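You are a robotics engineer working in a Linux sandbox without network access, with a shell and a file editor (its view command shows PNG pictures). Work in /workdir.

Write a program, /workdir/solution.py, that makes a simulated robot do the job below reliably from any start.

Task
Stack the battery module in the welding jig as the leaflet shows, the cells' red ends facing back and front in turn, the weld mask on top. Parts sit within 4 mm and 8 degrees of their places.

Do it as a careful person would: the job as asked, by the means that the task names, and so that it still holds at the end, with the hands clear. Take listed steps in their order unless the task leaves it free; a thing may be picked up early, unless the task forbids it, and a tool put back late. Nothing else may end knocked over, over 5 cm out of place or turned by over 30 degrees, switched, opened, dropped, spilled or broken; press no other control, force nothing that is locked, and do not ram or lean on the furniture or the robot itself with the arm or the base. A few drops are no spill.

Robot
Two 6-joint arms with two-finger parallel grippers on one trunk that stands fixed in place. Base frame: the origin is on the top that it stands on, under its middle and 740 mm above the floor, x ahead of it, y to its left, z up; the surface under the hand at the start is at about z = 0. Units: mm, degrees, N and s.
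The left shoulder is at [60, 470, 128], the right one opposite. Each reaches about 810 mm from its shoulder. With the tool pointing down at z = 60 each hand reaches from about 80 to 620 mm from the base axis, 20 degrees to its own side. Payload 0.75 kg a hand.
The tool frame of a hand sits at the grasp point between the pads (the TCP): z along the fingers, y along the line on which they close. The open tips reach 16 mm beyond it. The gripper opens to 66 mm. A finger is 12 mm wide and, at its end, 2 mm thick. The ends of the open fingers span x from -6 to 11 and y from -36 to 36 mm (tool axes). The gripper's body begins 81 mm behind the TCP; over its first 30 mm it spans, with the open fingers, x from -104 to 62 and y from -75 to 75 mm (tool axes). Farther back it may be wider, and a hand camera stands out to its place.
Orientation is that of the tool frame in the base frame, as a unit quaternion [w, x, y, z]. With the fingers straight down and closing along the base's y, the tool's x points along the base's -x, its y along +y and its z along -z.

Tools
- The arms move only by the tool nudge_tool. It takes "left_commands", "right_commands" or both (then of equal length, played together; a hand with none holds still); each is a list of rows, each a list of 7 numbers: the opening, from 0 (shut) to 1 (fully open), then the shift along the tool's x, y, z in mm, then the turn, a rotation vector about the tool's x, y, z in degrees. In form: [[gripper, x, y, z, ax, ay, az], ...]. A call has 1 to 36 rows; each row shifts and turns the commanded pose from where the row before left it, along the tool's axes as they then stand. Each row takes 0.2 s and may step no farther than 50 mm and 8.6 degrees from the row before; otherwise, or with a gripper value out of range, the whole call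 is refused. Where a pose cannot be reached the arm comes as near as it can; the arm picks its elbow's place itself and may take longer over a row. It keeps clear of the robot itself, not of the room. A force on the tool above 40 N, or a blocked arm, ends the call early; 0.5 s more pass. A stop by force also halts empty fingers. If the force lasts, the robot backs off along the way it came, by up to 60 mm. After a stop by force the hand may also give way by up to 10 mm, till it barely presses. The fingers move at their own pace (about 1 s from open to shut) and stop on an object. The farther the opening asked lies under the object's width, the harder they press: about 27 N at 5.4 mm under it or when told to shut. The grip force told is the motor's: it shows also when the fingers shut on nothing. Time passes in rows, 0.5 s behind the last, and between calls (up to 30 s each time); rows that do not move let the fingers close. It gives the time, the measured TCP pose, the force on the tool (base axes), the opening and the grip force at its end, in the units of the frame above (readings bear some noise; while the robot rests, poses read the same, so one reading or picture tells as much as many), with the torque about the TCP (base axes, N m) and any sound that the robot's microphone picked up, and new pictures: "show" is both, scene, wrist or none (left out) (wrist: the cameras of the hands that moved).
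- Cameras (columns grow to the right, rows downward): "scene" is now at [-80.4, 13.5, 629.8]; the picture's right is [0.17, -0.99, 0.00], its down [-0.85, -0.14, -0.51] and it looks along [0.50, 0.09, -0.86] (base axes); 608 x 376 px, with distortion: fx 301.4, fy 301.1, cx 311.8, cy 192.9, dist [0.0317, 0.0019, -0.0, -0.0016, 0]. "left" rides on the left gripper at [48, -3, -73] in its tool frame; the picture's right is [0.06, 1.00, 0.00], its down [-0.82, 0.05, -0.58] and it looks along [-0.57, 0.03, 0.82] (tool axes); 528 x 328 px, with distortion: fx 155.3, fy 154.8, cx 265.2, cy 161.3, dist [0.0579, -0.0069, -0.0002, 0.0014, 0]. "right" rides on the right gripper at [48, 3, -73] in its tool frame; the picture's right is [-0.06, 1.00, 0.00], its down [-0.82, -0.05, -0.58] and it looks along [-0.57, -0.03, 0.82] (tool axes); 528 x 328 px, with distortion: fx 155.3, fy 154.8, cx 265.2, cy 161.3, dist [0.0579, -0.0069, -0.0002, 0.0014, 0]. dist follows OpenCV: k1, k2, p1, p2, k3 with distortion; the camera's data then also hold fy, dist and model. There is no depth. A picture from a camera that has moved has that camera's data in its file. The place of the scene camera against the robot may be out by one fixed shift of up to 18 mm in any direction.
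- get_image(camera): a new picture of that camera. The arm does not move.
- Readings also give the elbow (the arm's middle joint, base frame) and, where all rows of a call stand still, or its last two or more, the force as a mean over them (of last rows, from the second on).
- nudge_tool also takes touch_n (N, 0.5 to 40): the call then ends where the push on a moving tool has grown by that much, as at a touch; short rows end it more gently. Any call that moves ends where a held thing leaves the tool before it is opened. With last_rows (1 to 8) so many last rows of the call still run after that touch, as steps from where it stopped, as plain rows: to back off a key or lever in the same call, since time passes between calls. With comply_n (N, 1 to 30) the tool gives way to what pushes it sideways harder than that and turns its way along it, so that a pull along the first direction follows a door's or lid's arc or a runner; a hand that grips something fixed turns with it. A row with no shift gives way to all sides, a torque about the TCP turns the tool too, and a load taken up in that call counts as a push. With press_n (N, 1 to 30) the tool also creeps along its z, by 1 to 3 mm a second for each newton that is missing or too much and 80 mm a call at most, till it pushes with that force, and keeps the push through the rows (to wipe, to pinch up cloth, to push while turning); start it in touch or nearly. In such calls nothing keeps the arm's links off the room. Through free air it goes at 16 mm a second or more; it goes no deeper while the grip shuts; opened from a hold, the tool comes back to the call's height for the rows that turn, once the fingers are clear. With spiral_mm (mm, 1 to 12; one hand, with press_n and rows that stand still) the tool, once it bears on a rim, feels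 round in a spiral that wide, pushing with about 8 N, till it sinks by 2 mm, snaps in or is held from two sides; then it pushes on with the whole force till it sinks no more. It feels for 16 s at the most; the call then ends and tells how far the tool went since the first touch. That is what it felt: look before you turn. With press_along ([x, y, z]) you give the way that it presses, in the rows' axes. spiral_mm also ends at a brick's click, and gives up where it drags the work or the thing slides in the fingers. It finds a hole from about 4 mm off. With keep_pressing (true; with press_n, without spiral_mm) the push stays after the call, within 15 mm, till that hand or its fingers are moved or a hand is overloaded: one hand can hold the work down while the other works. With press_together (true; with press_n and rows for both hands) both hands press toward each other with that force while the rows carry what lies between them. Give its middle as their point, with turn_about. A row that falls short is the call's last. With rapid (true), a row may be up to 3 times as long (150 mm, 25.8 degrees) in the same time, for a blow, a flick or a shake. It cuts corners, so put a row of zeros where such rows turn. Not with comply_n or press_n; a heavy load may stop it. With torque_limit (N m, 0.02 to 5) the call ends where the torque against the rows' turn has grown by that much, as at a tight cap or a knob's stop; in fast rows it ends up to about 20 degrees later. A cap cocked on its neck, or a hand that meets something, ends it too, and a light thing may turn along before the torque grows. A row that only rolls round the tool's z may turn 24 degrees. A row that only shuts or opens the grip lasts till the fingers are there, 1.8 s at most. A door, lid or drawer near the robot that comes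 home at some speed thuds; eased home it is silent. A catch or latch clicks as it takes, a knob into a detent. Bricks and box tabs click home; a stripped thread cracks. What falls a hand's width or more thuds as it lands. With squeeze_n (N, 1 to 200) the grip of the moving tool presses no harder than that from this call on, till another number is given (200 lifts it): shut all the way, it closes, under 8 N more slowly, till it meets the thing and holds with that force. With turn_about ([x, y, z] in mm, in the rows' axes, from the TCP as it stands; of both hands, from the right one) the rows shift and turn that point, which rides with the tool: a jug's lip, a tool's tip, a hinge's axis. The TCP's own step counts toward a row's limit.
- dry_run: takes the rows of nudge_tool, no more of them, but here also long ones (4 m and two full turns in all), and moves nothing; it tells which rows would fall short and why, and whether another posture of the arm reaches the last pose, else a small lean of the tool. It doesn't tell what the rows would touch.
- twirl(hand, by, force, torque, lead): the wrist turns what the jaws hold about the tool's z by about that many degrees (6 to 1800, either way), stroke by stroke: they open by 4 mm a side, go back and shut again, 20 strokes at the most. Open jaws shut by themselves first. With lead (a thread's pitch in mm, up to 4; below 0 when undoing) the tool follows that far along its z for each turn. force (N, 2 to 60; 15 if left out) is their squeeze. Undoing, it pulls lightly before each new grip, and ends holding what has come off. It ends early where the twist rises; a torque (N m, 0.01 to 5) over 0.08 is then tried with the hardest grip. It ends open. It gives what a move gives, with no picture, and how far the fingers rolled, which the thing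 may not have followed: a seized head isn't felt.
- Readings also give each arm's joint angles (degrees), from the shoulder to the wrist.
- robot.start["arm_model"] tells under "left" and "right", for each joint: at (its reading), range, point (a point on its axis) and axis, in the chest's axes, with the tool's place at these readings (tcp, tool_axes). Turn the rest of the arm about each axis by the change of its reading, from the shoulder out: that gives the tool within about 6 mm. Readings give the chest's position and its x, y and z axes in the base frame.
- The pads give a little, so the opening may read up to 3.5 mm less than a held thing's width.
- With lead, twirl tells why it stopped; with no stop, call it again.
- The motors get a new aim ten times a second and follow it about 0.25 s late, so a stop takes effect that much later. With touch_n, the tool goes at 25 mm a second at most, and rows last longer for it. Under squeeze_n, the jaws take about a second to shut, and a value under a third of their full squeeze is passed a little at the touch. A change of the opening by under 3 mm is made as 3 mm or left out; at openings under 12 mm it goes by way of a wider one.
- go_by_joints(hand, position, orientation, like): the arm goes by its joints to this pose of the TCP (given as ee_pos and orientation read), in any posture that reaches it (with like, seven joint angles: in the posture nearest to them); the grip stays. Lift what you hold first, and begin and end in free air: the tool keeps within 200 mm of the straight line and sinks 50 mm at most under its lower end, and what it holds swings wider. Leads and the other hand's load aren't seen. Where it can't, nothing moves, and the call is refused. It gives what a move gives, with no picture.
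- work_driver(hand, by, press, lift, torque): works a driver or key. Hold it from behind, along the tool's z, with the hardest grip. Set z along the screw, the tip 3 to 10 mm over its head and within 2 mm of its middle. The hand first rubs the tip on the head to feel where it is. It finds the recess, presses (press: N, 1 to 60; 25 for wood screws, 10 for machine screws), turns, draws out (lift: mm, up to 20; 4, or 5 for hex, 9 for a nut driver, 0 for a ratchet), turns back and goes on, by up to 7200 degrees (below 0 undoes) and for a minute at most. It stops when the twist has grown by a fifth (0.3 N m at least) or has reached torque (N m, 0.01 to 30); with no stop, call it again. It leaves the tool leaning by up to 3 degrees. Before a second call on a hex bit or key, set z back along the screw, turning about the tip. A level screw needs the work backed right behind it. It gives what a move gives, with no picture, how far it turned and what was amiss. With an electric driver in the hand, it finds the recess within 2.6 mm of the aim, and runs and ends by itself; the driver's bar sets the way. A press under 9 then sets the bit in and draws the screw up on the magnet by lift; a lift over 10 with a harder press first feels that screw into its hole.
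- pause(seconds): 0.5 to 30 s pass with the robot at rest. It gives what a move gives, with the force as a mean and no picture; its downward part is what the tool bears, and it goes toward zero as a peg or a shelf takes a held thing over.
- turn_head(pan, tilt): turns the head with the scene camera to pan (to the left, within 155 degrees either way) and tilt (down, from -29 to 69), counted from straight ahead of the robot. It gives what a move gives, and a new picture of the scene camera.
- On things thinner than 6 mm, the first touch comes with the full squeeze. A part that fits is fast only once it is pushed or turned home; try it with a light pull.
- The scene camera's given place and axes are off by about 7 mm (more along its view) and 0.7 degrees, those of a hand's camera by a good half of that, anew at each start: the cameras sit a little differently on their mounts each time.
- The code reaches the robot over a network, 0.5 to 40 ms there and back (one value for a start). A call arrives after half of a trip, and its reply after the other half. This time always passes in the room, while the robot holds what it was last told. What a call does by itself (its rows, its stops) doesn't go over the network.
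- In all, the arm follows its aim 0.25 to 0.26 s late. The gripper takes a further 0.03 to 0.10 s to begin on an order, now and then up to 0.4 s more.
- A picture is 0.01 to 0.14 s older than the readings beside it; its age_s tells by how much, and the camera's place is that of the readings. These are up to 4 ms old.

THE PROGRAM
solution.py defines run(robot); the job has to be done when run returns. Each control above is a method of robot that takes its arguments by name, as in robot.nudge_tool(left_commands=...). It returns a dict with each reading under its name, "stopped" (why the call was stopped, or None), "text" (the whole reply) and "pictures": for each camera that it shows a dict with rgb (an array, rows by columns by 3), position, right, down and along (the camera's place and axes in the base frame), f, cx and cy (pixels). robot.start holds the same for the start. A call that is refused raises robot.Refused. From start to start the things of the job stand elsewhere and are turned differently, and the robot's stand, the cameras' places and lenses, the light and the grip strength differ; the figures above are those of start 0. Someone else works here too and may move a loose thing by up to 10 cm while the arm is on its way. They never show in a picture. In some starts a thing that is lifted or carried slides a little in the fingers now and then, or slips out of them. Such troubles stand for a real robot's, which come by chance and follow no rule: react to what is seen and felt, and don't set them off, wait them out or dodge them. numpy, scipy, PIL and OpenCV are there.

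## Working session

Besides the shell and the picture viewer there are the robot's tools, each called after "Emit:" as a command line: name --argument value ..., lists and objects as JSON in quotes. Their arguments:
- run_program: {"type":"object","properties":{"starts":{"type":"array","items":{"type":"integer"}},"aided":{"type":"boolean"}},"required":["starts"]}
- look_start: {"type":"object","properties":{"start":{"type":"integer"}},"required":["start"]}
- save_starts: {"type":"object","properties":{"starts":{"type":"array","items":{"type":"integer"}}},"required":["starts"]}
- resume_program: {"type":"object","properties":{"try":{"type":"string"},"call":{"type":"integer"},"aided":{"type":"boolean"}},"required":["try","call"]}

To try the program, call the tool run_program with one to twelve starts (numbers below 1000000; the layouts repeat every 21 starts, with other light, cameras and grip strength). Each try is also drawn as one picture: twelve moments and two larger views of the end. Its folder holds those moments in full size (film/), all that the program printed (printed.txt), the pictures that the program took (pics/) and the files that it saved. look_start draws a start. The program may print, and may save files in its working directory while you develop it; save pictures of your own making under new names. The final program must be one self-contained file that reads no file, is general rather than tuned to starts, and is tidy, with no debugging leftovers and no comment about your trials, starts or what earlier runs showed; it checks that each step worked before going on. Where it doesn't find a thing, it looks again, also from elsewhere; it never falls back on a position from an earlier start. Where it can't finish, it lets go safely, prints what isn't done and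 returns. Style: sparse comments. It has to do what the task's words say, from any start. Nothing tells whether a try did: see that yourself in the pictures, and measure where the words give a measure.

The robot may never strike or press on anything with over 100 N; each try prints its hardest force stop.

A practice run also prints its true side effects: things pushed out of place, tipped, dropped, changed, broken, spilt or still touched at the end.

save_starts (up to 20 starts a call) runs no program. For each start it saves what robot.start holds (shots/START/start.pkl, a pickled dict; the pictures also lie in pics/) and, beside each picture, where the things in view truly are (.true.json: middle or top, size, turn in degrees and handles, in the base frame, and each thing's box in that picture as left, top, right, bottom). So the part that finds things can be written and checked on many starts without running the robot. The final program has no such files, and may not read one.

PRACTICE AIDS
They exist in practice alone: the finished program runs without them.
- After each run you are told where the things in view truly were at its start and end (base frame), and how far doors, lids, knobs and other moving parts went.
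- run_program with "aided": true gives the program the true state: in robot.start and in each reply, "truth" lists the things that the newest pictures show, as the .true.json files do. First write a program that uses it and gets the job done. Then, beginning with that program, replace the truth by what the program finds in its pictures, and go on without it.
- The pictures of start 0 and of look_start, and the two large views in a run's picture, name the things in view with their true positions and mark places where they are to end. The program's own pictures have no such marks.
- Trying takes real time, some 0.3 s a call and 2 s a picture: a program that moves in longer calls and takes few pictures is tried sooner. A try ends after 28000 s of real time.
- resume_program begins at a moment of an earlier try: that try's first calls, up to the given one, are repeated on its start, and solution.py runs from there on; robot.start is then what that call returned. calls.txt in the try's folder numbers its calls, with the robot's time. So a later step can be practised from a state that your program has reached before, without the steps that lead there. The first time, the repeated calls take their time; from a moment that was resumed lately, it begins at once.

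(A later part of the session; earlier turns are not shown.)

```bash
cd /workdir; ls; ls src dev runs; wc -l src/* dev/*.py
```

```text
dev
pics
runs
shots
solution.py
src
start0
dev:
ba0.py
ba1.py
core.py
ex_lib.py
ex_lib2.py
g_fing.py
g_jig.py
kin.py
util.py

runs:
002_start8
003_start0
004_start18
005_start0
006_start10
007_start10
007_start17

src:
a_geom.py
b_shape.py
c_view.py
   80 src/a_geom.py
   77 src/b_shape.py
  180 src/c_view.py
   22 dev/ba0.py
   27 dev/ba1.py
   56 dev/core.py
   39 dev/ex_lib.py
   86 dev/ex_lib2.py
   35 dev/g_fing.py
   33 dev/g_jig.py
   25 dev/kin.py
   32 dev/util.py
  692 total
```

```bash
cd /workdir; cat src/a_geom.py src/b_shape.py src/c_view.py
```

```text
import cv2
import numpy as np
from scipy.spatial.transform import Rotation

RAD = np.pi / 180


# ---------------------------------------------------------------- geometry

def rot(vec):
    return cv2.Rodrigues(np.asarray(vec, float) * RAD)[0]


def rotvec(R):
    return Rotation.from_matrix(R).as_rotvec(degrees=True)


def pose(p=(0, 0, 0), R=None, yaw=0.0):
    T = np.eye(4)
    T[:3, :3] = rot([0, 0, yaw]) if R is None else R
    T[:3, 3] = p
    return T


def inv(T):
    return pose(-T[:3, :3].T @ T[:3, 3], T[:3, :3].T)


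def apply(T, X):
    return np.asarray(X, float) @ T[:3, :3].T + T[:3, 3]


def twist(x):
    return pose(x[:3], rot(x[3:]))


def untwist(T):
    return np.r_[T[:3, 3], rotvec(T[:3, :3])]


def skew(v):
    return np.array([[0, -v[2], v[1]], [v[2], 0, -v[0]], [-v[1], v[0], 0.0]])


def adjoint(T):
    R = T[:3, :3]
    return np.block([[R, skew(T[:3, 3]) @ R * RAD], [np.zeros((3, 3)), R]])


def spread(sigmas, frame=None):
    """Covariance of a small motion (mm, degrees) whose sigmas are given in `frame`."""
    A = np.diag(np.asarray(sigmas, float))
    if frame is not None:
        A = adjoint(frame) @ A
    return A @ A.T


def yaw_of(T):
    return np.degrees(np.arctan2(T[1, 0] - T[0, 1], T[0, 0] + T[1, 1]))


def wrap(a, period=360):
    return (a + period / 2) % period - period / 2


def flat(T, z=None):
    return pose([T[0, 3], T[1, 3], T[2, 3] if z is None else z], yaw=yaw_of(T))


def tilt_of(T):
    return np.degrees(np.arccos(np.clip(T[2, 2], -1, 1)))


def norm(v, axis=None):
    return np.linalg.norm(v, axis=axis)


def rigid(R):
    u, _, v = np.linalg.svd(np.asarray(R, float))
    return u @ v


# ---------------------------------------------------------------- shapes

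ANY, BRIGHT, DARK, BLUE, WARM, RED = range(6)
CHANNEL = np.array([[0, 0, 0], [.4, .4, .2], [-.4, -.4, -.2], [-1.3, 0, 1.3], [.7, .4, -1.1], [1.2, -1.2, 0]], np.float32)


class Shape:
    """Edge samples to look for in a picture, and solid boxes that hide them."""

    def __init__(self, step=3.0):
        self.step = step
        self.rows = []
        self.solids = []

    def line(self, a, b, out=(0, 0, 0), kind=ANY, trim=1.5, step=None, weight=1.0):
        a, b = np.array(a, float), np.array(b, float)
        length = norm(b - a)
        t = (b - a) / length
        trim = min(trim, length / 3)
        for s in np.linspace(trim, length - trim, self.count((length - 2 * trim) / (step or self.step))):
            self.rows.append([*(a + s * t), *t, *out, kind, weight, 0])

    def count(self, n):
        return int(n) + 2

    def ring(self, x, y, z, r, kind=ANY, hole=False, n=14, weight=1.0):
        for a in (np.arange(n) + .5) * 2 * np.pi / n:
            c, s = np.cos(a), np.sin(a)
            side = -1 if hole else 1
            self.rows.append([x + r * c, y + r * s, z, -s, c, 0, side * c, side * s, 0, kind, weight, 0])

    def rect(self, x0, x1, y0, y1, z, kind=ANY, **kw):
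        for x, o in ((x0, -1), (x1, 1)):
            self.line((x, y0, z), (x, y1, z), (o, 0, 0), kind, **kw)
        for y, o in ((y0, -1), (y1, 1)):
            self.line((x0, y, z), (x1, y, z), (0, o, 0), kind, **kw)

    def rod(self, x, y, z0, z1, r, kind=ANY, weight=1.0):
        for z in np.linspace(z0, z1, self.count((z1 - z0) / self.step)):
            for side in (-r, r):
                self.rows.append([x, y, z, 0, 0, 1, 0, 0, 0, kind, weight, side])

    def solid(self, x0, x1, y0, y1, z0, z1):
        self.solids.append([[min(x0, x1), min(y0, y1), z0], [max(x0, x1), max(y0, y1), z1]])

    def block(self, x0, x1, y0, y1, z0, z1, kind=ANY, foot=False, **kw):
        (x0, x1), (y0, y1) = sorted((x0, x1)), sorted((y0, y1))
        self.solid(x0, x1, y0, y1, z0, z1)
        for z, up in [(z1, 1)] + [(z0, -1)] * foot:
            for x, o in ((x0, -1), (x1, 1)):
                self.line((x, y0, z), (x, y1, z), (o, 0, up), kind, **kw)
            for y, o in ((y0, -1), (y1, 1)):
                self.line((x0, y, z), (x1, y, z), (0, o, up), kind, **kw)
        if z1 - z0 > 6:
            for x, ox in ((x0, -1), (x1, 1)):
                for y, oy in ((y0, -1), (y1, 1)):
                    self.line((x, y, z0), (x, y, z1), (ox, oy, 0), kind, **kw)

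    def done(self):
        r = np.array(self.rows, float).reshape(-1, 12)
        self.point, self.along, self.out = r[:, :3], r[:, 3:6], r[:, 6:9]
        self.kind, self.weight, self.radius = r[:, 9].astype(int), r[:, 10], r[:, 11]
        self.boxes = np.array(self.solids, float).reshape(-1, 2, 3)
        return self


def blocked(eye, X, boxes, grow=-0.25):
    """Which of the sight lines from eye to X pass through one of the boxes."""
    if not len(boxes) or not len(X):
        return np.zeros(len(X), bool)
    d = X - eye
    k = (1 / np.where(np.abs(d) < 1e-6, 1e-6, d))[:, None]
    a, b = (boxes[:, 0] - grow - eye) * k, (boxes[:, 1] + grow - eye) * k
    near, far = np.minimum(a, b).max(2), np.maximum(a, b).min(2)
    return ((near < far) & (far > 0) & (near < 1)).any(1)


# ---------------------------------------------------------------- pictures

class View:
    """One picture; T is the camera's pose as far as it is known."""

    def __init__(self, pic):
        self.f = np.array([pic['f'], pic.get('fy', pic['f'])])
        self.c = np.array([pic['cx'], pic['cy']])
        self.dist = np.array(pic.get('dist', [0] * 5), float)
        self.T = pose(pic['position'], rigid(np.array([pic['right'], pic['down'], pic['along']]).T))
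        rgb = np.asarray(pic['rgb'], np.float32)
        self.h, self.w = rgb.shape[:2]
        self.hidden = np.zeros((self.h, self.w), np.uint8)
        px = rgb[::3, ::3].reshape(-1, 3)
        level = px.mean(1)
        grey = px[(level > np.percentile(level, 55)) & (level < 240) & (np.ptp(px, axis=1) < .3 * level)]
        self.rgb = rgb * (160 / np.maximum(np.median(grey if len(grey) > 50 else px, axis=0), 20)).astype(np.float32)
        smooth = cv2.GaussianBlur(self.rgb, (0, 0), .6)
        self.gx = cv2.Scharr(smooth, -1, 1, 0) / 32
        self.gy = cv2.Scharr(smooth, -1, 0, 1) / 32

    def project(self, X):
        z = np.maximum(X[..., 2], 1e-3)
        x, y = np.clip(X[..., 0] / z, -2.4, 2.4), np.clip(X[..., 1] / z, -2.4, 2.4)
        k1, k2, p1, p2, k3 = self.dist
        r = x * x + y * y
        s = np.minimum(r, 5.0)
        g = 1 + s * (k1 + s * (k2 + s * k3))
        return np.stack([x * g + 2 * p1 * x * y + p2 * (r + 2 * x * x),
                         y * g + p1 * (r + 2 * y * y) + 2 * p2 * x * y], -1) * self.f + self.c

    def pixels(self, X):
        return self.project(apply(inv(self.T), X))

    def rays(self, uv):
        uv = np.asarray(uv, float).reshape(-1, 2)
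        d = np.c_[(uv - self.c) / self.f, np.ones(len(uv))]
        for _ in range(12):
            d[:, :2] += .85 * (uv - self.project(d)) / self.f
        return d @ self.T[:3, :3].T

    def on_level(self, uv, z):
        d = self.rays(uv)
        return self.T[:3, 3] + d * ((z - self.T[2, 3]) / np.minimum(d[:, 2], -1e-3))[:, None]

    def inside(self, uv, margin=3):
        u, v = uv[..., 0], uv[..., 1]
        ok = (u > margin) & (v > margin) & (u < self.w - 1 - margin) & (v < self.h - 1 - margin)
        return ok & (self.hidden[np.where(ok, v + .5, 0).astype(int), np.where(ok, u + .5, 0).astype(int)] == 0)

    @staticmethod
    def sample(image, uv):
        m = np.ascontiguousarray(uv.reshape(len(uv), -1, 2), np.float32)
        out = cv2.remap(image, m, None, cv2.INTER_LINEAR, borderMode=cv2.BORDER_REPLICATE)
        return out.reshape(uv.shape[:-1] + image.shape[2:])


class Edges:
    """The edge samples of a shape that a view shows when the shape has pose T in the camera's frame."""

    def __init__(self, view, shape, T, others=()):
        self.view = view
        eye = inv(T)[:3, 3]
        X, out = shape.point.copy(), shape.out.copy()
        rod = shape.radius != 0
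        side = np.cross(shape.along[rod], eye - X[rod])
        side /= norm(side, 1)[:, None] + 1e-9
        X[rod] += side * shape.radius[rod, None]
        out[rod] = side * np.sign(shape.radius[rod, None])
        C = apply(T, X)
        uv = view.project(C)
        idx = np.flatnonzero((C[:, 2] > 8) & view.inside(uv))
        idx = idx[~blocked(eye, X[idx], shape.boxes)]
        for other, To in others:
            back = inv(To)
            idx = idx[~blocked(back[:3, 3], apply(back, C[idx]), other.boxes, 1.0)]
        X, C, uv, out = X[idx], C[idx], uv[idx], out[idx]
        R = T[:3, :3]
        D = np.stack([(view.project(C + .05 * R[:, i]) - uv) / .05 for i in range(3)], -1)
        t = np.einsum('nij,nj->ni', D, shape.along[idx])
        stretch = norm(t, 1) + 1e-9
        n = np.c_[t[:, 1], -t[:, 0]] / stretch[:, None]
        n *= np.where(np.einsum('ni,nij,nj->n', n, D, out) < 0, -1, 1)[:, None]
        facing = out * (eye - X)
        crease = (facing > 0).sum(1) > 1
        self.kind = np.where(crease, ANY, shape.kind[idx])
        self.weight = shape.weight[idx] * np.minimum(1, stretch * shape.step / 2.5)
        self.J2 = np.concatenate([D, np.cross(X[:, None], D) * RAD], 2)
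        self.J = np.einsum('ni,nij->nj', n, self.J2)
        self.idx, self.X, self.uv, self.n = idx, X, uv, n

    def response(self, uv, keep=slice(None)):
        """Strength of the expected edge at uv (samples by places by 2)."""
        n, kind = self.n[keep].astype(np.float32), self.kind[keep]
        gx, gy = View.sample(self.view.gx, uv), View.sample(self.view.gy, uv)
        nx, ny = n[:, 0, None, None], n[:, 1, None, None]
        across, beside = gx * nx + gy * ny, gx * ny - gy * nx
        w = CHANNEL[kind][:, None]
        free = (kind == ANY)[:, None]
        a = np.where(free, np.sqrt((across ** 2).mean(2)), -(across * w).sum(2))
        b = np.where(free, np.sqrt((beside ** 2).mean(2)), np.abs((beside * w).sum(2)))
        return np.maximum(a, 0), b

    def match(self, reach):
        """Offset along each normal to the likeliest edge, and how sure it is."""
        s = np.arange(-np.ceil(reach.max() + 1), np.ceil(reach.max() + 1) + .1, .5)
        a, b = self.response(self.uv[:, None] + s[None, :, None] * self.n[:, None])
        a = cv2.GaussianBlur(a.astype(np.float32), (5, 1), .8)
        mid = a[:, 1:-1]
        good = np.maximum(mid - .8 * b[:, 1:-1] - 1, 0)
        sure = good / (good + 4) * ((mid > a[:, :-2]) & (mid >= a[:, 2:]))
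        k = (sure * np.exp(-2 * (s[1:-1] / reach[:, None]) ** 2)).argmax(1)
        i = np.arange(len(k))
        lo, top, hi = a[i, k], a[i, k + 1], a[i, k + 2]
        d = s[k + 1] + .25 * np.clip((hi - lo) / np.maximum(2 * top - lo - hi, 1e-6), -1, 1)
        return d, sure[i, k] * (np.abs(d) < reach)


class Fit:
    """Pose T of a shape in the camera's frame, refined on its edges from a guess with covariance `prior`."""

    def __init__(self, view, shape, guess, prior, others=(), wide=True):
        self.view, self.shape, self.guess, self.others = view, shape, guess, others
        self.prior = prior + 1e-8 * np.eye(6)
        self.T, self.cov, self.score, self.seen, self.support = guess, self.prior, 0.0, 0.0, 0.0
        starts = self.seeds() if wide else [guess]
        tried = [self.refine(T) for T in starts]
        tried = [t for t in tried if t]
        if tried:
            _, self.T, self.cov, self.score, self.seen, self.edges, self.offset = max(tried, key=lambda t: t[0])
            self.support = self.score * self.seen

    def seeds(self, count=4):
        e = Edges(self.view, self.shape, self.guess, self.others)
        if len(e.uv) < 8:
            return []
        keep = np.unique(np.linspace(0, len(e.uv) - 1, 260).astype(int))
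        L = np.linalg.cholesky(self.prior)
        _, sv, V = np.linalg.svd((e.J2[keep] @ L).reshape(-1, 6) / np.sqrt(len(keep)), full_matrices=False)
        if sv[0] < .7:
            return [self.guess]
        pitch = 1.3
        while np.prod(2 * np.floor(2.8 * sv / pitch) + 1) > 9000:
            pitch *= 1.1
        axes = [np.arange(-m, m + 1) * pitch / s for m, s in zip(np.floor(2.8 * sv / pitch), np.maximum(sv, 1e-6))]
        grid = np.stack(np.meshgrid(*axes, indexing='ij'), -1).reshape(-1, 6)
        grid = grid[norm(grid, 1) < 3.3]
        x = grid @ V @ L.T
        shift = np.einsum('nij,hj->nhi', e.J2[keep], x)
        a, b = e.response(e.uv[keep, None] + shift, keep)
        good = np.maximum(a - .8 * b - 1, 0)
        w = e.weight[keep]
        score = w @ (good / (good + 4)) / w.sum() - .004 * (grid ** 2).sum(1)
        out = [self.guess]
        for _ in range(count):
            k = score.argmax()
            out.append(self.guess @ twist(x[k]))
            score[np.sqrt(((shift - shift[:, k:k + 1]) ** 2).sum(2).mean(0)) < 2.2 * pitch] = -1
        return out

    def refine(self, T):
        info = np.linalg.inv(self.prior)
        for reach in (4.0, 3.0, 2.2, 1.8, 1.5, 1.5):
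            e = Edges(self.view, self.shape, T, self.others)
            if len(e.uv) < 8:
                return None
            d, sure = e.match(np.full(len(e.uv), reach))
            x0, x = untwist(inv(self.guess) @ T), np.zeros(6)
            for _ in range(3):
                w = e.weight * sure / (1 + ((d - e.J @ x) / (.3 * reach)) ** 2)
                w *= min(1, 150 / (w.sum() + 1e-6)) / .7 ** 2
                H = e.J.T @ (e.J * w[:, None]) + info
                x = np.linalg.solve(H, e.J.T @ (w * d) - info @ x0)
            T = T @ twist(x)
        r = d - e.J @ x
        seen = e.weight.sum()
        score = (e.weight * sure * np.exp(-.5 * (r / .6) ** 2)).sum() / seen
        return score - .003 * (x0 @ info @ x0), T, np.linalg.inv(H), score, seen, e, np.where(sure > .2, r, np.nan)
```

```bash
cd /workdir; cat dev/util.py dev/core.py dev/kin.py dev/g_jig.py dev/g_fing.py; cat solution.py
```

```text
import numpy as np, cv2, json, pickle
def K(p): return np.array([[p['f'],0,p['cx']],[0,p.get('fy',p['f']),p['cy']],[0,0,1.]])
def Rc(p): return np.array([p['right'],p['down'],p['along']],float).T
def ray(p,uv):
    uv=np.array(uv,float).reshape(-1,1,2)
    n=cv2.undistortPointsIter(uv,K(p),np.array(p['dist'],float),None,None,(3,50,1e-9)).reshape(-1,2)
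    return np.c_[n,np.ones(len(n))]@Rc(p).T
def onz(p,uv,z=0):
    d=ray(p,uv);o=np.array(p['position'],float)
    return o+d*((z-o[2])/d[:,2])[:,None]
def proj(p,X):
    X=(np.array(X,float).reshape(-1,3)-np.array(p['position']))@Rc(p)
    return cv2.projectPoints(X,np.zeros(3),np.zeros(3),K(p),np.array(p['dist'],float))[0].reshape(-1,2)
def start(i): return pickle.load(open(f'/workdir/shots/{i}/start.pkl','rb'))
def load(run): return pickle.load(open(f'/workdir/runs/{run}/log.pkl','rb'))
def pics(run): return {l['tag'][4:]:list(l['d']['pictures'].values())[0] for l in load(run) if l['tag'].startswith('pic_')}
def montage(ims,cols,out='/workdir/pics/a.png',labels=None,s=1):
    v=[]
    for i,im in enumerate(ims):
        im=np.ascontiguousarray(im[:,:,::-1])
        if s!=1: im=cv2.resize(im,None,fx=s,fy=s,interpolation=cv2.INTER_CUBIC if s>1 else cv2.INTER_AREA)
        if labels: cv2.putText(im,str(labels[i]),(5,im.shape[0]-8),0,.55,(0,255,255),1)
        v.append(im)
    while len(v)%cols: v.append(v[0]*0)
    cv2.imwrite(out,np.vstack([np.hstack(v[j:j+cols]) for j in range(0,len(v),cols)]))
def zoom(im,x,y,w,h,s,grid=20):
    c=cv2.resize(im[y:y+h,x:x+w],None,fx=s,fy=s,interpolation=cv2.INTER_CUBIC)
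    for gx in range((x//grid+1)*grid,x+w,grid):
        X=int((gx-x+.5)*s);cv2.line(c,(X,0),(X,8),(255,0,255),1);cv2.putText(c,str(gx),(X-12,20),0,.4,(255,0,255),1)
    for gy in range((y//grid+1)*grid,y+h,grid):
        Y=int((gy-y+.5)*s);cv2.line(c,(0,Y),(8,Y),(255,0,255),1);cv2.putText(c,str(gy),(10,Y+4),0,.4,(255,0,255),1)
    return c
import sys,pickle,json,time
sys.path.insert(0,'/workdir/dev')
for f in ('a_geom','b_shape','c_view'): exec(compile(open(f'/workdir/src/{f}.py').read(),f,'exec'))
from util import load,pics,montage,zoom,start
np.set_printoptions(precision=2,suppress=True,linewidth=200)
def draw(view,fits,s=3,crop=None,guess=False):
    im=np.clip(view.rgb,0,255).astype('uint8').copy()
    im[view.hidden>0]=im[view.hidden>0]//2+np.array([0,50,0],'uint8')
    im=cv2.resize(im,None,fx=s,fy=s,interpolation=cv2.INTER_CUBIC)
    for f in fits:
        if guess:
            for u in Edges(view,f.shape,f.guess,f.others).uv: cv2.circle(im,tuple(np.round((u+.5)*s-.5).astype(int).tolist()),0,(0,255,255),-1)
        if not hasattr(f,'edges'): continue
        for u,r in zip(f.edges.uv,f.offset):
            c=(255,0,0) if np.isnan(r) else (0,200,0) if abs(r)<.5 else (255,0,255)
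            cv2.circle(im,tuple(np.round((u+.5)*s-.5).astype(int).tolist()),1,c,-1)
    if crop: im=im[int(crop[1]*s):int((crop[1]+crop[3])*s),int(crop[0]*s):int((crop[0]+crop[2])*s)]
    return im
def dark_mask(v):
    m=(cv2.GaussianBlur(v.rgb.max(2),(0,0),1.5)<75).astype('uint8');m[:118]=0
    m=cv2.morphologyEx(m,cv2.MORPH_OPEN,np.ones((5,5)))
    n,l=cv2.connectedComponents(m);keep=set(l[-3,:])|set(l[200:,0])|set(l[200:,-1]);keep.discard(0)
    v.hidden=cv2.dilate(np.isin(l,list(keep)).astype('uint8'),np.ones((9,9)))
def geomfit(build,g,free,items,iters=4,fix=None,verbose=True):
    """items: list of [view,T,prior,others]; joint refinement of geometry parameters and poses"""
    counts=[];orig=Shape.count
    def rec(self,n): c=orig(self,n);counts.append(c);return c
    g=dict(g)
    for it in range(iters):
        counts.clear();Shape.count=rec;S=build(g);dS=[]
        for k in free:
            c=iter(counts);Shape.count=lambda self,n:next(c)
            dS.append(build({**g,k:g[k]+.01}))
        Shape.count=orig
        H=np.eye(len(free))*.02;b=np.zeros(len(free));fits=[]
        for item in items:
            v,T,prior,others=item[:4]
            f=Fit(v,S,T,prior,others,wide=it==0);fits.append(f)
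            if f.score<.15: continue
            item[1]=f.T;e=Edges(v,S,f.T,others);d,sure=e.match(np.full(len(e.uv),2.5 if it<2 else 1.5))
            Jg=[]
            for s2 in dS:
                dX=(s2.point-S.point)[e.idx]/.01;dr=(s2.radius-S.radius)[e.idx]/.01
                rad=S.radius[e.idx];dX=dX+(e.X-S.point[e.idx])*(dr/np.where(rad==0,1,rad))[:,None]
                Jg.append((e.J[:,:3]*dX).sum(1))
            Jg=np.array(Jg).T;w=e.weight*sure/(1+(d/.6)**2)
            A=e.J.T@(e.J*w[:,None])+np.linalg.inv(prior+1e-8*np.eye(6))*.3;B=e.J.T@(Jg*w[:,None])
            H+=Jg.T@(Jg*w[:,None])-B.T@np.linalg.solve(A,B);b+=Jg.T@(w*d)-B.T@np.linalg.solve(A,e.J.T@(w*d))
        x=np.linalg.solve(H,b);sd=np.sqrt(np.diag(np.linalg.inv(H)))*.5
        for k,dx in zip(free,x): g[k]+=dx
        if verbose and it in(0,iters-1): print(' '.join(f'{k}={g[k]:.2f}({s:.2f})' for k,s in zip(free,sd)));print('  scores',np.array([f.score for f in fits]))
    return g,fits
def q2R(q): return Rotation.from_quat([q[1],q[2],q[3],q[0]]).as_matrix()
def tcp(d,h): return pose(d[h+'_ee_pos'],q2R(d[h+'_orientation']))
rv=rotvec
exec(open('/workdir/dev/kin.py').read())
class Kin:
    J=[0,1,3,4,5,6]
    def __init__(s,m,chest=(0,0,128.)):
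        s.q0=np.array(m['at'])[s.J];s.pt=np.array(m['point'])[s.J]+chest
        s.ax=np.array(m['axis'])[s.J];s.ax/=np.linalg.norm(s.ax,axis=1)[:,None]
        s.lim=np.array(m['range'])[s.J]
        s.p0=np.array(m['tcp'])+chest
        u,_,v=np.linalg.svd(np.array(m['tool_axes']).T);s.R0=u@v
    def fk(s,q,jac=False):
        R=np.eye(3);t=np.zeros(3);A=[];P=[]
        for a,p,d in zip(s.ax,s.pt,np.radians(q-s.q0)):
            A.append(R@a);P.append(R@p+t)
            Ri=cv2.Rodrigues(a*d)[0];t=t+R@(p-Ri@p);R=R@Ri
        p=R@s.p0+t
        if not jac: return p,R@s.R0
        A=np.array(A);J=np.vstack([np.cross(A,p-np.array(P)).T*np.pi/180,A.T])
        return p,R@s.R0,J
    def ik(s,p,R,q):
        q=np.array(q,float);W=np.array([1,1,1,3,3,3.])
        for _ in range(60):
            pp,RR,J=s.fk(q,True);e=np.r_[p-pp,rv(R@RR.T)]*W
            if np.abs(e).max()<1e-3: break
            J=J*W[:,None];d=np.linalg.solve(J.T@J+.02*np.eye(6),J.T@e)
            q=np.clip(q+d*min(1,15/np.abs(d).max()),s.lim[:,0],s.lim[:,1])
        return q,np.abs(e).max()
from core import *
g=dict(BL=152.5,BW=55.6,BH=14,PI=98.1,PO=127.7,PW=40,PH=123.2,WI=29.8,WO=40,WH=72.2,SP=33,SD=34.5,SW=2,PY=115.3,NH=158,NR=4,BX=44,BY=141)
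def jig(g):
    globals().update(g);s=Shape()
    s.block(-BW,BW,-BL,BL,0,BH,step=5)
    for e in (-1,1):
        s.block(-PW,PW,e*PI,e*PO,BH,PH,step=4)
        s.rod(0,e*PY,PH+3,NH,NR,DARK)
        s.line((e*WO,-PI,WH),(e*WO,PI,WH),(e,0,1),step=4)
        s.solid(e*SD,e*WO,-PI,PI,BH,WH)
        for k in range(6):
            y0,y1=max((k-3)*SP+SW,-PI) if k else -PI,(k-2)*SP-SW if k<5 else PI
            s.solid(e*WI,e*WO,y0,y1,BH,WH)
            s.line((e*WI,y0,WH),(e*WI,y1,WH),(-e,0,1))
            s.line((e*WI,y0,BH),(e*WI,y1,BH),(-e,0,1),step=5)
        for k in range(-2,3):
            for o in (-1,1):
                s.line((e*WI,k*SP+o*SW,WH),(e*SD,k*SP+o*SW,WH),(0,-o,0),BRIGHT,trim=1.2)
                s.line((e*WI,k*SP+o*SW,BH+8),(e*WI,k*SP+o*SW,WH),(0,-o,0),BRIGHT,step=5)
            s.line((e*SD,k*SP-SW,WH),(e*SD,k*SP+SW,WH),(-e,0,0),BRIGHT)
        for o in (-1,1): s.line((e*WI,o*PI,WH),(e*WO,o*PI,WH),(0,o,0))
    return s.done()
if __name__=='__main__':
    items=[];names=[]
    for run,J in (('005_start0',pose([253,72,0])),('006_start10',pose([251,-29,0]))):
        for k,p in pics(run).items():
            if k[:3] in('jig','pos','fin'):
                v=View(p);dark_mask(v);T=inv(v.T)@J
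                items.append([v,T,spread([8,8,5,2,2,2],inv(T)),()]);names.append(k)
    t=time.time();free=[k for k in g if k not in('SP','NH','BX','BY')]
    g,fits=geomfit(jig,g,free,items,5);print(time.time()-t)
    for k,f in zip(names,fits): print(k,untwist(f.view.T@f.T),round(f.score,2))
    montage([draw(fits[i].view,[fits[i]],2,(60,0,420,200)) for i in (0,1,3,8,10,11,12,14)],2)
from core import *
M={}
for run in('005_start0','006_start10','004_start18'):
    for h in('left','right'):
        Ts=[inv(tcp(l['rd'],h))@View(l['d']['pictures'][h]).T for l in load(run) if 'rd' in l and h in l['d']['pictures']]
        if not Ts: continue
        m=np.mean(Ts,0);m[:3,:3]=rigid(m[:3,:3]);print(run,h,m[:3,3],rotvec(m[:3,:3]),np.std([untwist(inv(m)@T) for T in Ts],0));M.setdefault(h,m)
P=dict(a=(6.9,1.5,17.5),k=(16.2,23.9,-32.8),t=(6.9,0.1,17.7),b=(-3.3,.3,17.7),b1=(-3.5,.3,17.7),b2=(-22.5,7.1,-50),d=(-18.9,7.1,-53.7),e=(16.6,7.4,-53.5),g=(8.3,6.3,-41.3),h=(18.1,6.3,-51.7),c=(.4,1.9,-.8),g2=(8.3,6.3,-41.3))
g={k+'xyz'[i]:v[i] for k,v in P.items() for i in range(3)}
W=66
def fingers(g):
    s=Shape(2.0)
    for e in(-1,1):
        p={k:np.array([g[k+'x'],e*(g[k+'y']+W/2),g[k+'z']]) for k in P}
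        def L(a,b,out,t0=0,t1=1,**k): s.line(p[a]+(p[b]-p[a])*t0,p[a]+(p[b]-p[a])*t1,out,DARK,**k)
        L('a','k',(1,0,0),0,.85)
        L('t','b',(0,0,1),step=1,trim=2)
        L('b1','b2',(-1,0,0),0,.9)
        L('d','e',(0,0,1),.62,.95,step=1)
        L('g','h',(-1,0,0),.1,.9,step=1)
        L('c','g2',(-1,0,0),.68,.97,step=1)
    return s.done()
if __name__=='__main__':
    items=[];nm=[]
    for i in range(20):
        d=start(i)
        for h in M:
            v=View(d['pictures'][h]);T=inv(M[h]);items.append([v,T,spread([2.5,2.5,5,.35,.35,.35],M[h]),()]);nm.append(h)
    free='ax ay kx ky ty tz by bz b1x b1y b2x b2y dy dz ey ez gy gz hy hz cx cy g2x g2y'.split()
    g,fits=geomfit(fingers,g,free,items,2)
    for it,h in zip(items,nm): it[1]=inv(M[h])
    g,fits=geomfit(fingers,g,free,items,4)
    E=np.array([untwist(inv(M[h])@inv(f.T)) for h,f in zip(nm,fits)]);print(E.mean(0),E.std(0));print(E[:8]);print(np.sqrt(np.diag(fits[0].cov)))
    montage([draw(fits[i].view,[fits[i]],1.5,(0,110,528,218)) for i in (0,1,3,8,10,11,21,25)],2)
    print({k:round(float(v),2) for k,v in g.items()})
import numpy as np, pickle, cv2
from scipy.spatial.transform import Rotation as Rot
np.set_printoptions(precision=1,suppress=True,linewidth=200)
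DOWN=np.diag([-1.,1,-1])
def rz(a): return Rot.from_euler('z',a,degrees=True).as_matrix()
def ry(a): return Rot.from_euler('y',a,degrees=True).as_matrix()
def rx(a): return Rot.from_euler('x',a,degrees=True).as_matrix()
def q2R(q): return Rot.from_quat([q[1],q[2],q[3],q[0]]).as_matrix()
def rv(R): return Rot.from_matrix(R).as_rotvec(degrees=True)
LOG=[]
class Arm:
    def __init__(s,robot,h):
        s.r=robot;s.h=h;s.g=1.0;s.take(robot.start);s.cp=s.p.copy();s.cR=s.R.copy()
    def take(s,d):
        s.d=d;s.p=np.array(d[s.h+'_ee_pos']);s.R=q2R(d[s.h+'_orientation']);s.F=np.array(d[s.h+'_contact_force'])
    def rows(s,p,R,step=30,ang=7,g=None):
        if g is not None: s.g=g
        p=np.array(p,float);w=rv(s.cR.T@R)
        n=int(max(1,np.ceil(np.linalg.norm(p-s.cp)/step),np.ceil(np.linalg.norm(w)/ang)))
        dp=(p-s.cp)/n;out=[];Rk=s.cR
        for k in range(n):
            out.append([s.g,*(Rk.T@dp),*(w/n)]);Rk=Rk@Rot.from_rotvec(w/n,degrees=True).as_matrix()
        s.cp=p;s.cR=R
        return [[float(v) for v in r] for r in out]
    def send(s,rows,tag='',**k):
        for i in range(0,len(rows),36):
            d=s.r.nudge_tool(**{s.h+'_commands':rows[i:i+36]},**k);s.take(d)
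            if d['stopped']: break
        if 0: print(tag,s.h,'t',d['time'],'cmd',s.cp,'err',s.p-s.cp,'rot',rv(s.R@s.cR.T),'F',s.F,'w',d[s.h+'_gripper_width'],d[s.h+'_grasp_force'],'stop',d['stopped'])
        LOG.append(dict(tag=tag,h=s.h,cp=s.cp.copy(),cR=s.cR.copy(),d=d))
        return d
    def go(s,p,R=None,step=30,g=None,tag='',hold=0,**k):
        rows=s.rows(p,s.cR if R is None else R,step,g=g)+[[s.g,0,0,0,0,0,0]]*hold
        return s.send(rows,tag,**k)
    def pic(s,tag,cam=None):
        d=s.r.get_image(camera=cam or s.h)
        LOG.append(dict(tag=tag,h=s.h,cp=s.cp.copy(),cR=s.cR.copy(),d=d,rd=s.d))
        return d
def dump(): pickle.dump(LOG,open('log.pkl','wb'))
class Kin:
    J=[0,1,3,4,5,6]
    def __init__(s,m,chest=(0,0,128.)):
        s.q0=np.array(m['at'])[s.J];s.pt=np.array(m['point'])[s.J]+chest
        s.ax=np.array(m['axis'])[s.J];s.ax/=np.linalg.norm(s.ax,axis=1)[:,None]
        s.lim=np.array(m['range'])[s.J]
        s.p0=np.array(m['tcp'])+chest
        u,_,v=np.linalg.svd(np.array(m['tool_axes']).T);s.R0=u@v
    def fk(s,q,jac=False):
        R=np.eye(3);t=np.zeros(3);A=[];P=[]
        for a,p,d in zip(s.ax,s.pt,np.radians(q-s.q0)):
            A.append(R@a);P.append(R@p+t)
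            Ri=cv2.Rodrigues(a*d)[0];t=t+R@(p-Ri@p);R=R@Ri
        p=R@s.p0+t
        if not jac: return p,R@s.R0
        A=np.array(A);J=np.vstack([np.cross(A,p-np.array(P)).T*np.pi/180,A.T])
        return p,R@s.R0,J
    def ik(s,p,R,q):
        q=np.array(q,float);W=np.array([1,1,1,3,3,3.])
        for _ in range(60):
            pp,RR,J=s.fk(q,True);e=np.r_[p-pp,rv(R@RR.T)]*W
            if np.abs(e).max()<1e-3: break
            J=J*W[:,None];d=np.linalg.solve(J.T@J+.02*np.eye(6),J.T@e)
            q=np.clip(q+d*min(1,15/np.abs(d).max()),s.lim[:,0],s.lim[:,1])
        return q,np.abs(e).max()
def mk(robot):
    out=[]
    for h in ('left','right'):
        A=Arm(robot,h);A.k=Kin(robot.start['arm_model'][h]);A.q=np.array(robot.start[h+'_joint angles'])[Kin.J];out.append(A)
    return out
def goj(A,p,R,tag='',hold=1,**k):
    p=np.array(p,float)
    q0,_=A.k.ik(A.cp,A.cR,A.q);q,e=A.k.ik(p,R,q0)
    if e>.1 or q[2]<18: print('unreachable',tag,p);return False
    n=int(max(np.linalg.norm(p-A.cp)/25,np.linalg.norm(rv(R@A.cR.T))/6,np.abs(q-q0).max()/7))+1
    rows=[];p0=A.cp.copy();R0=A.cR.copy();w=rv(R0.T@R)
    for i in range(1,n+1):
        pp,RR=A.k.fk(q0+(q-q0)*i/n)
        pp[2]=max(pp[2],min(p0[2],p[2]))
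        rows+=A.rows(pp,RR,45,8)
    A.q=q;A.send(rows+[[A.g,0,0,0,0,0,0]]*hold,tag,**k);return True
def tool(yaw=0,fwd=0,side=0): return rz(yaw)@rx(side)@ry(-fwd)@DOWN
def view(A,target,dist,yaw,fwd,tag,off=20):
    R=tool(yaw,fwd)
    d=R@ry(-(35-off))@np.array([0,0,1.])
    p=np.array(target)-d*dist-R@np.array([48,0,-73.])
    if goj(A,p,R,tag): A.pic('pic_'+tag)
def qrows(A,qs):
    rows=[]
    for q in qs:
        p,R=A.k.fk(q);rows+=A.rows(p,R,45,8)
    return rows
def run(robot):
    L,R=mk(robot)
    goj(L,[300,350,300],DOWN)
    A=R
    goj(A,[251,-60,200],DOWN);q0=A.q.copy()
    one=np.array([1,-1,1,1,-1,1.])
    seq=list(np.arange(0,1.61,.2))+list(np.arange(1.4,-1.61,-.2))+list(np.arange(-1.4,1.61,.2))
    for s in seq:
        A.send(qrows(A,[q0+one*s]),'ramp',show='wrist')
    for i in range(6): A.send(qrows(A,[q0+one*seq[-1]]*5),'hold')
    rng=np.random.default_rng(0)
    D=np.array([.7,1.2,1.2,.9,.8,.8])*one
    for mode in range(4):
        for t in range(6):
            q=q0+rng.normal(0,1,6)
            if mode==0: am=[1,-.85,.7,-.55,.4,-.25,.1,0]
            if mode==1: am=np.repeat([1,-.85,.7,-.55,.4,-.25,.1,0],2)
            if mode==2: am=np.linspace(1.3,0,20)*(-1.)**np.arange(20)
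            if mode==3: am=np.repeat(np.linspace(.8,.1,14)*(-1.)**np.arange(14),2).tolist()+[0]
            A.send(qrows(A,[q+a*D for a in am]),f'dith{mode}',show='wrist')
    for t in range(24):
        while True:
            p=np.array([251,-29,0])+rng.uniform([-60,-170,175],[40,50,270]);Rr=tool(rng.choice([0,0,90,-90,180,45,135]),0)
            Rr=rx(rng.uniform(0,20))@ry(rng.uniform(-15,10))@Rr
            q,e=A.k.ik(p,Rr,q0)
            if e<.1 and q[2]>22 and abs(q[5])<170: break
        A.q=q0 if 0 else A.q
        qa=A.q.copy();n=int(np.abs(q-qa).max()/5)+2
        A.send(qrows(A,[qa+(q-qa)*i/n for i in range(1,n+1)]+[q]),'far');A.q=q
        A.send(qrows(A,[q]),'cal',show='wrist')
    dump()
```

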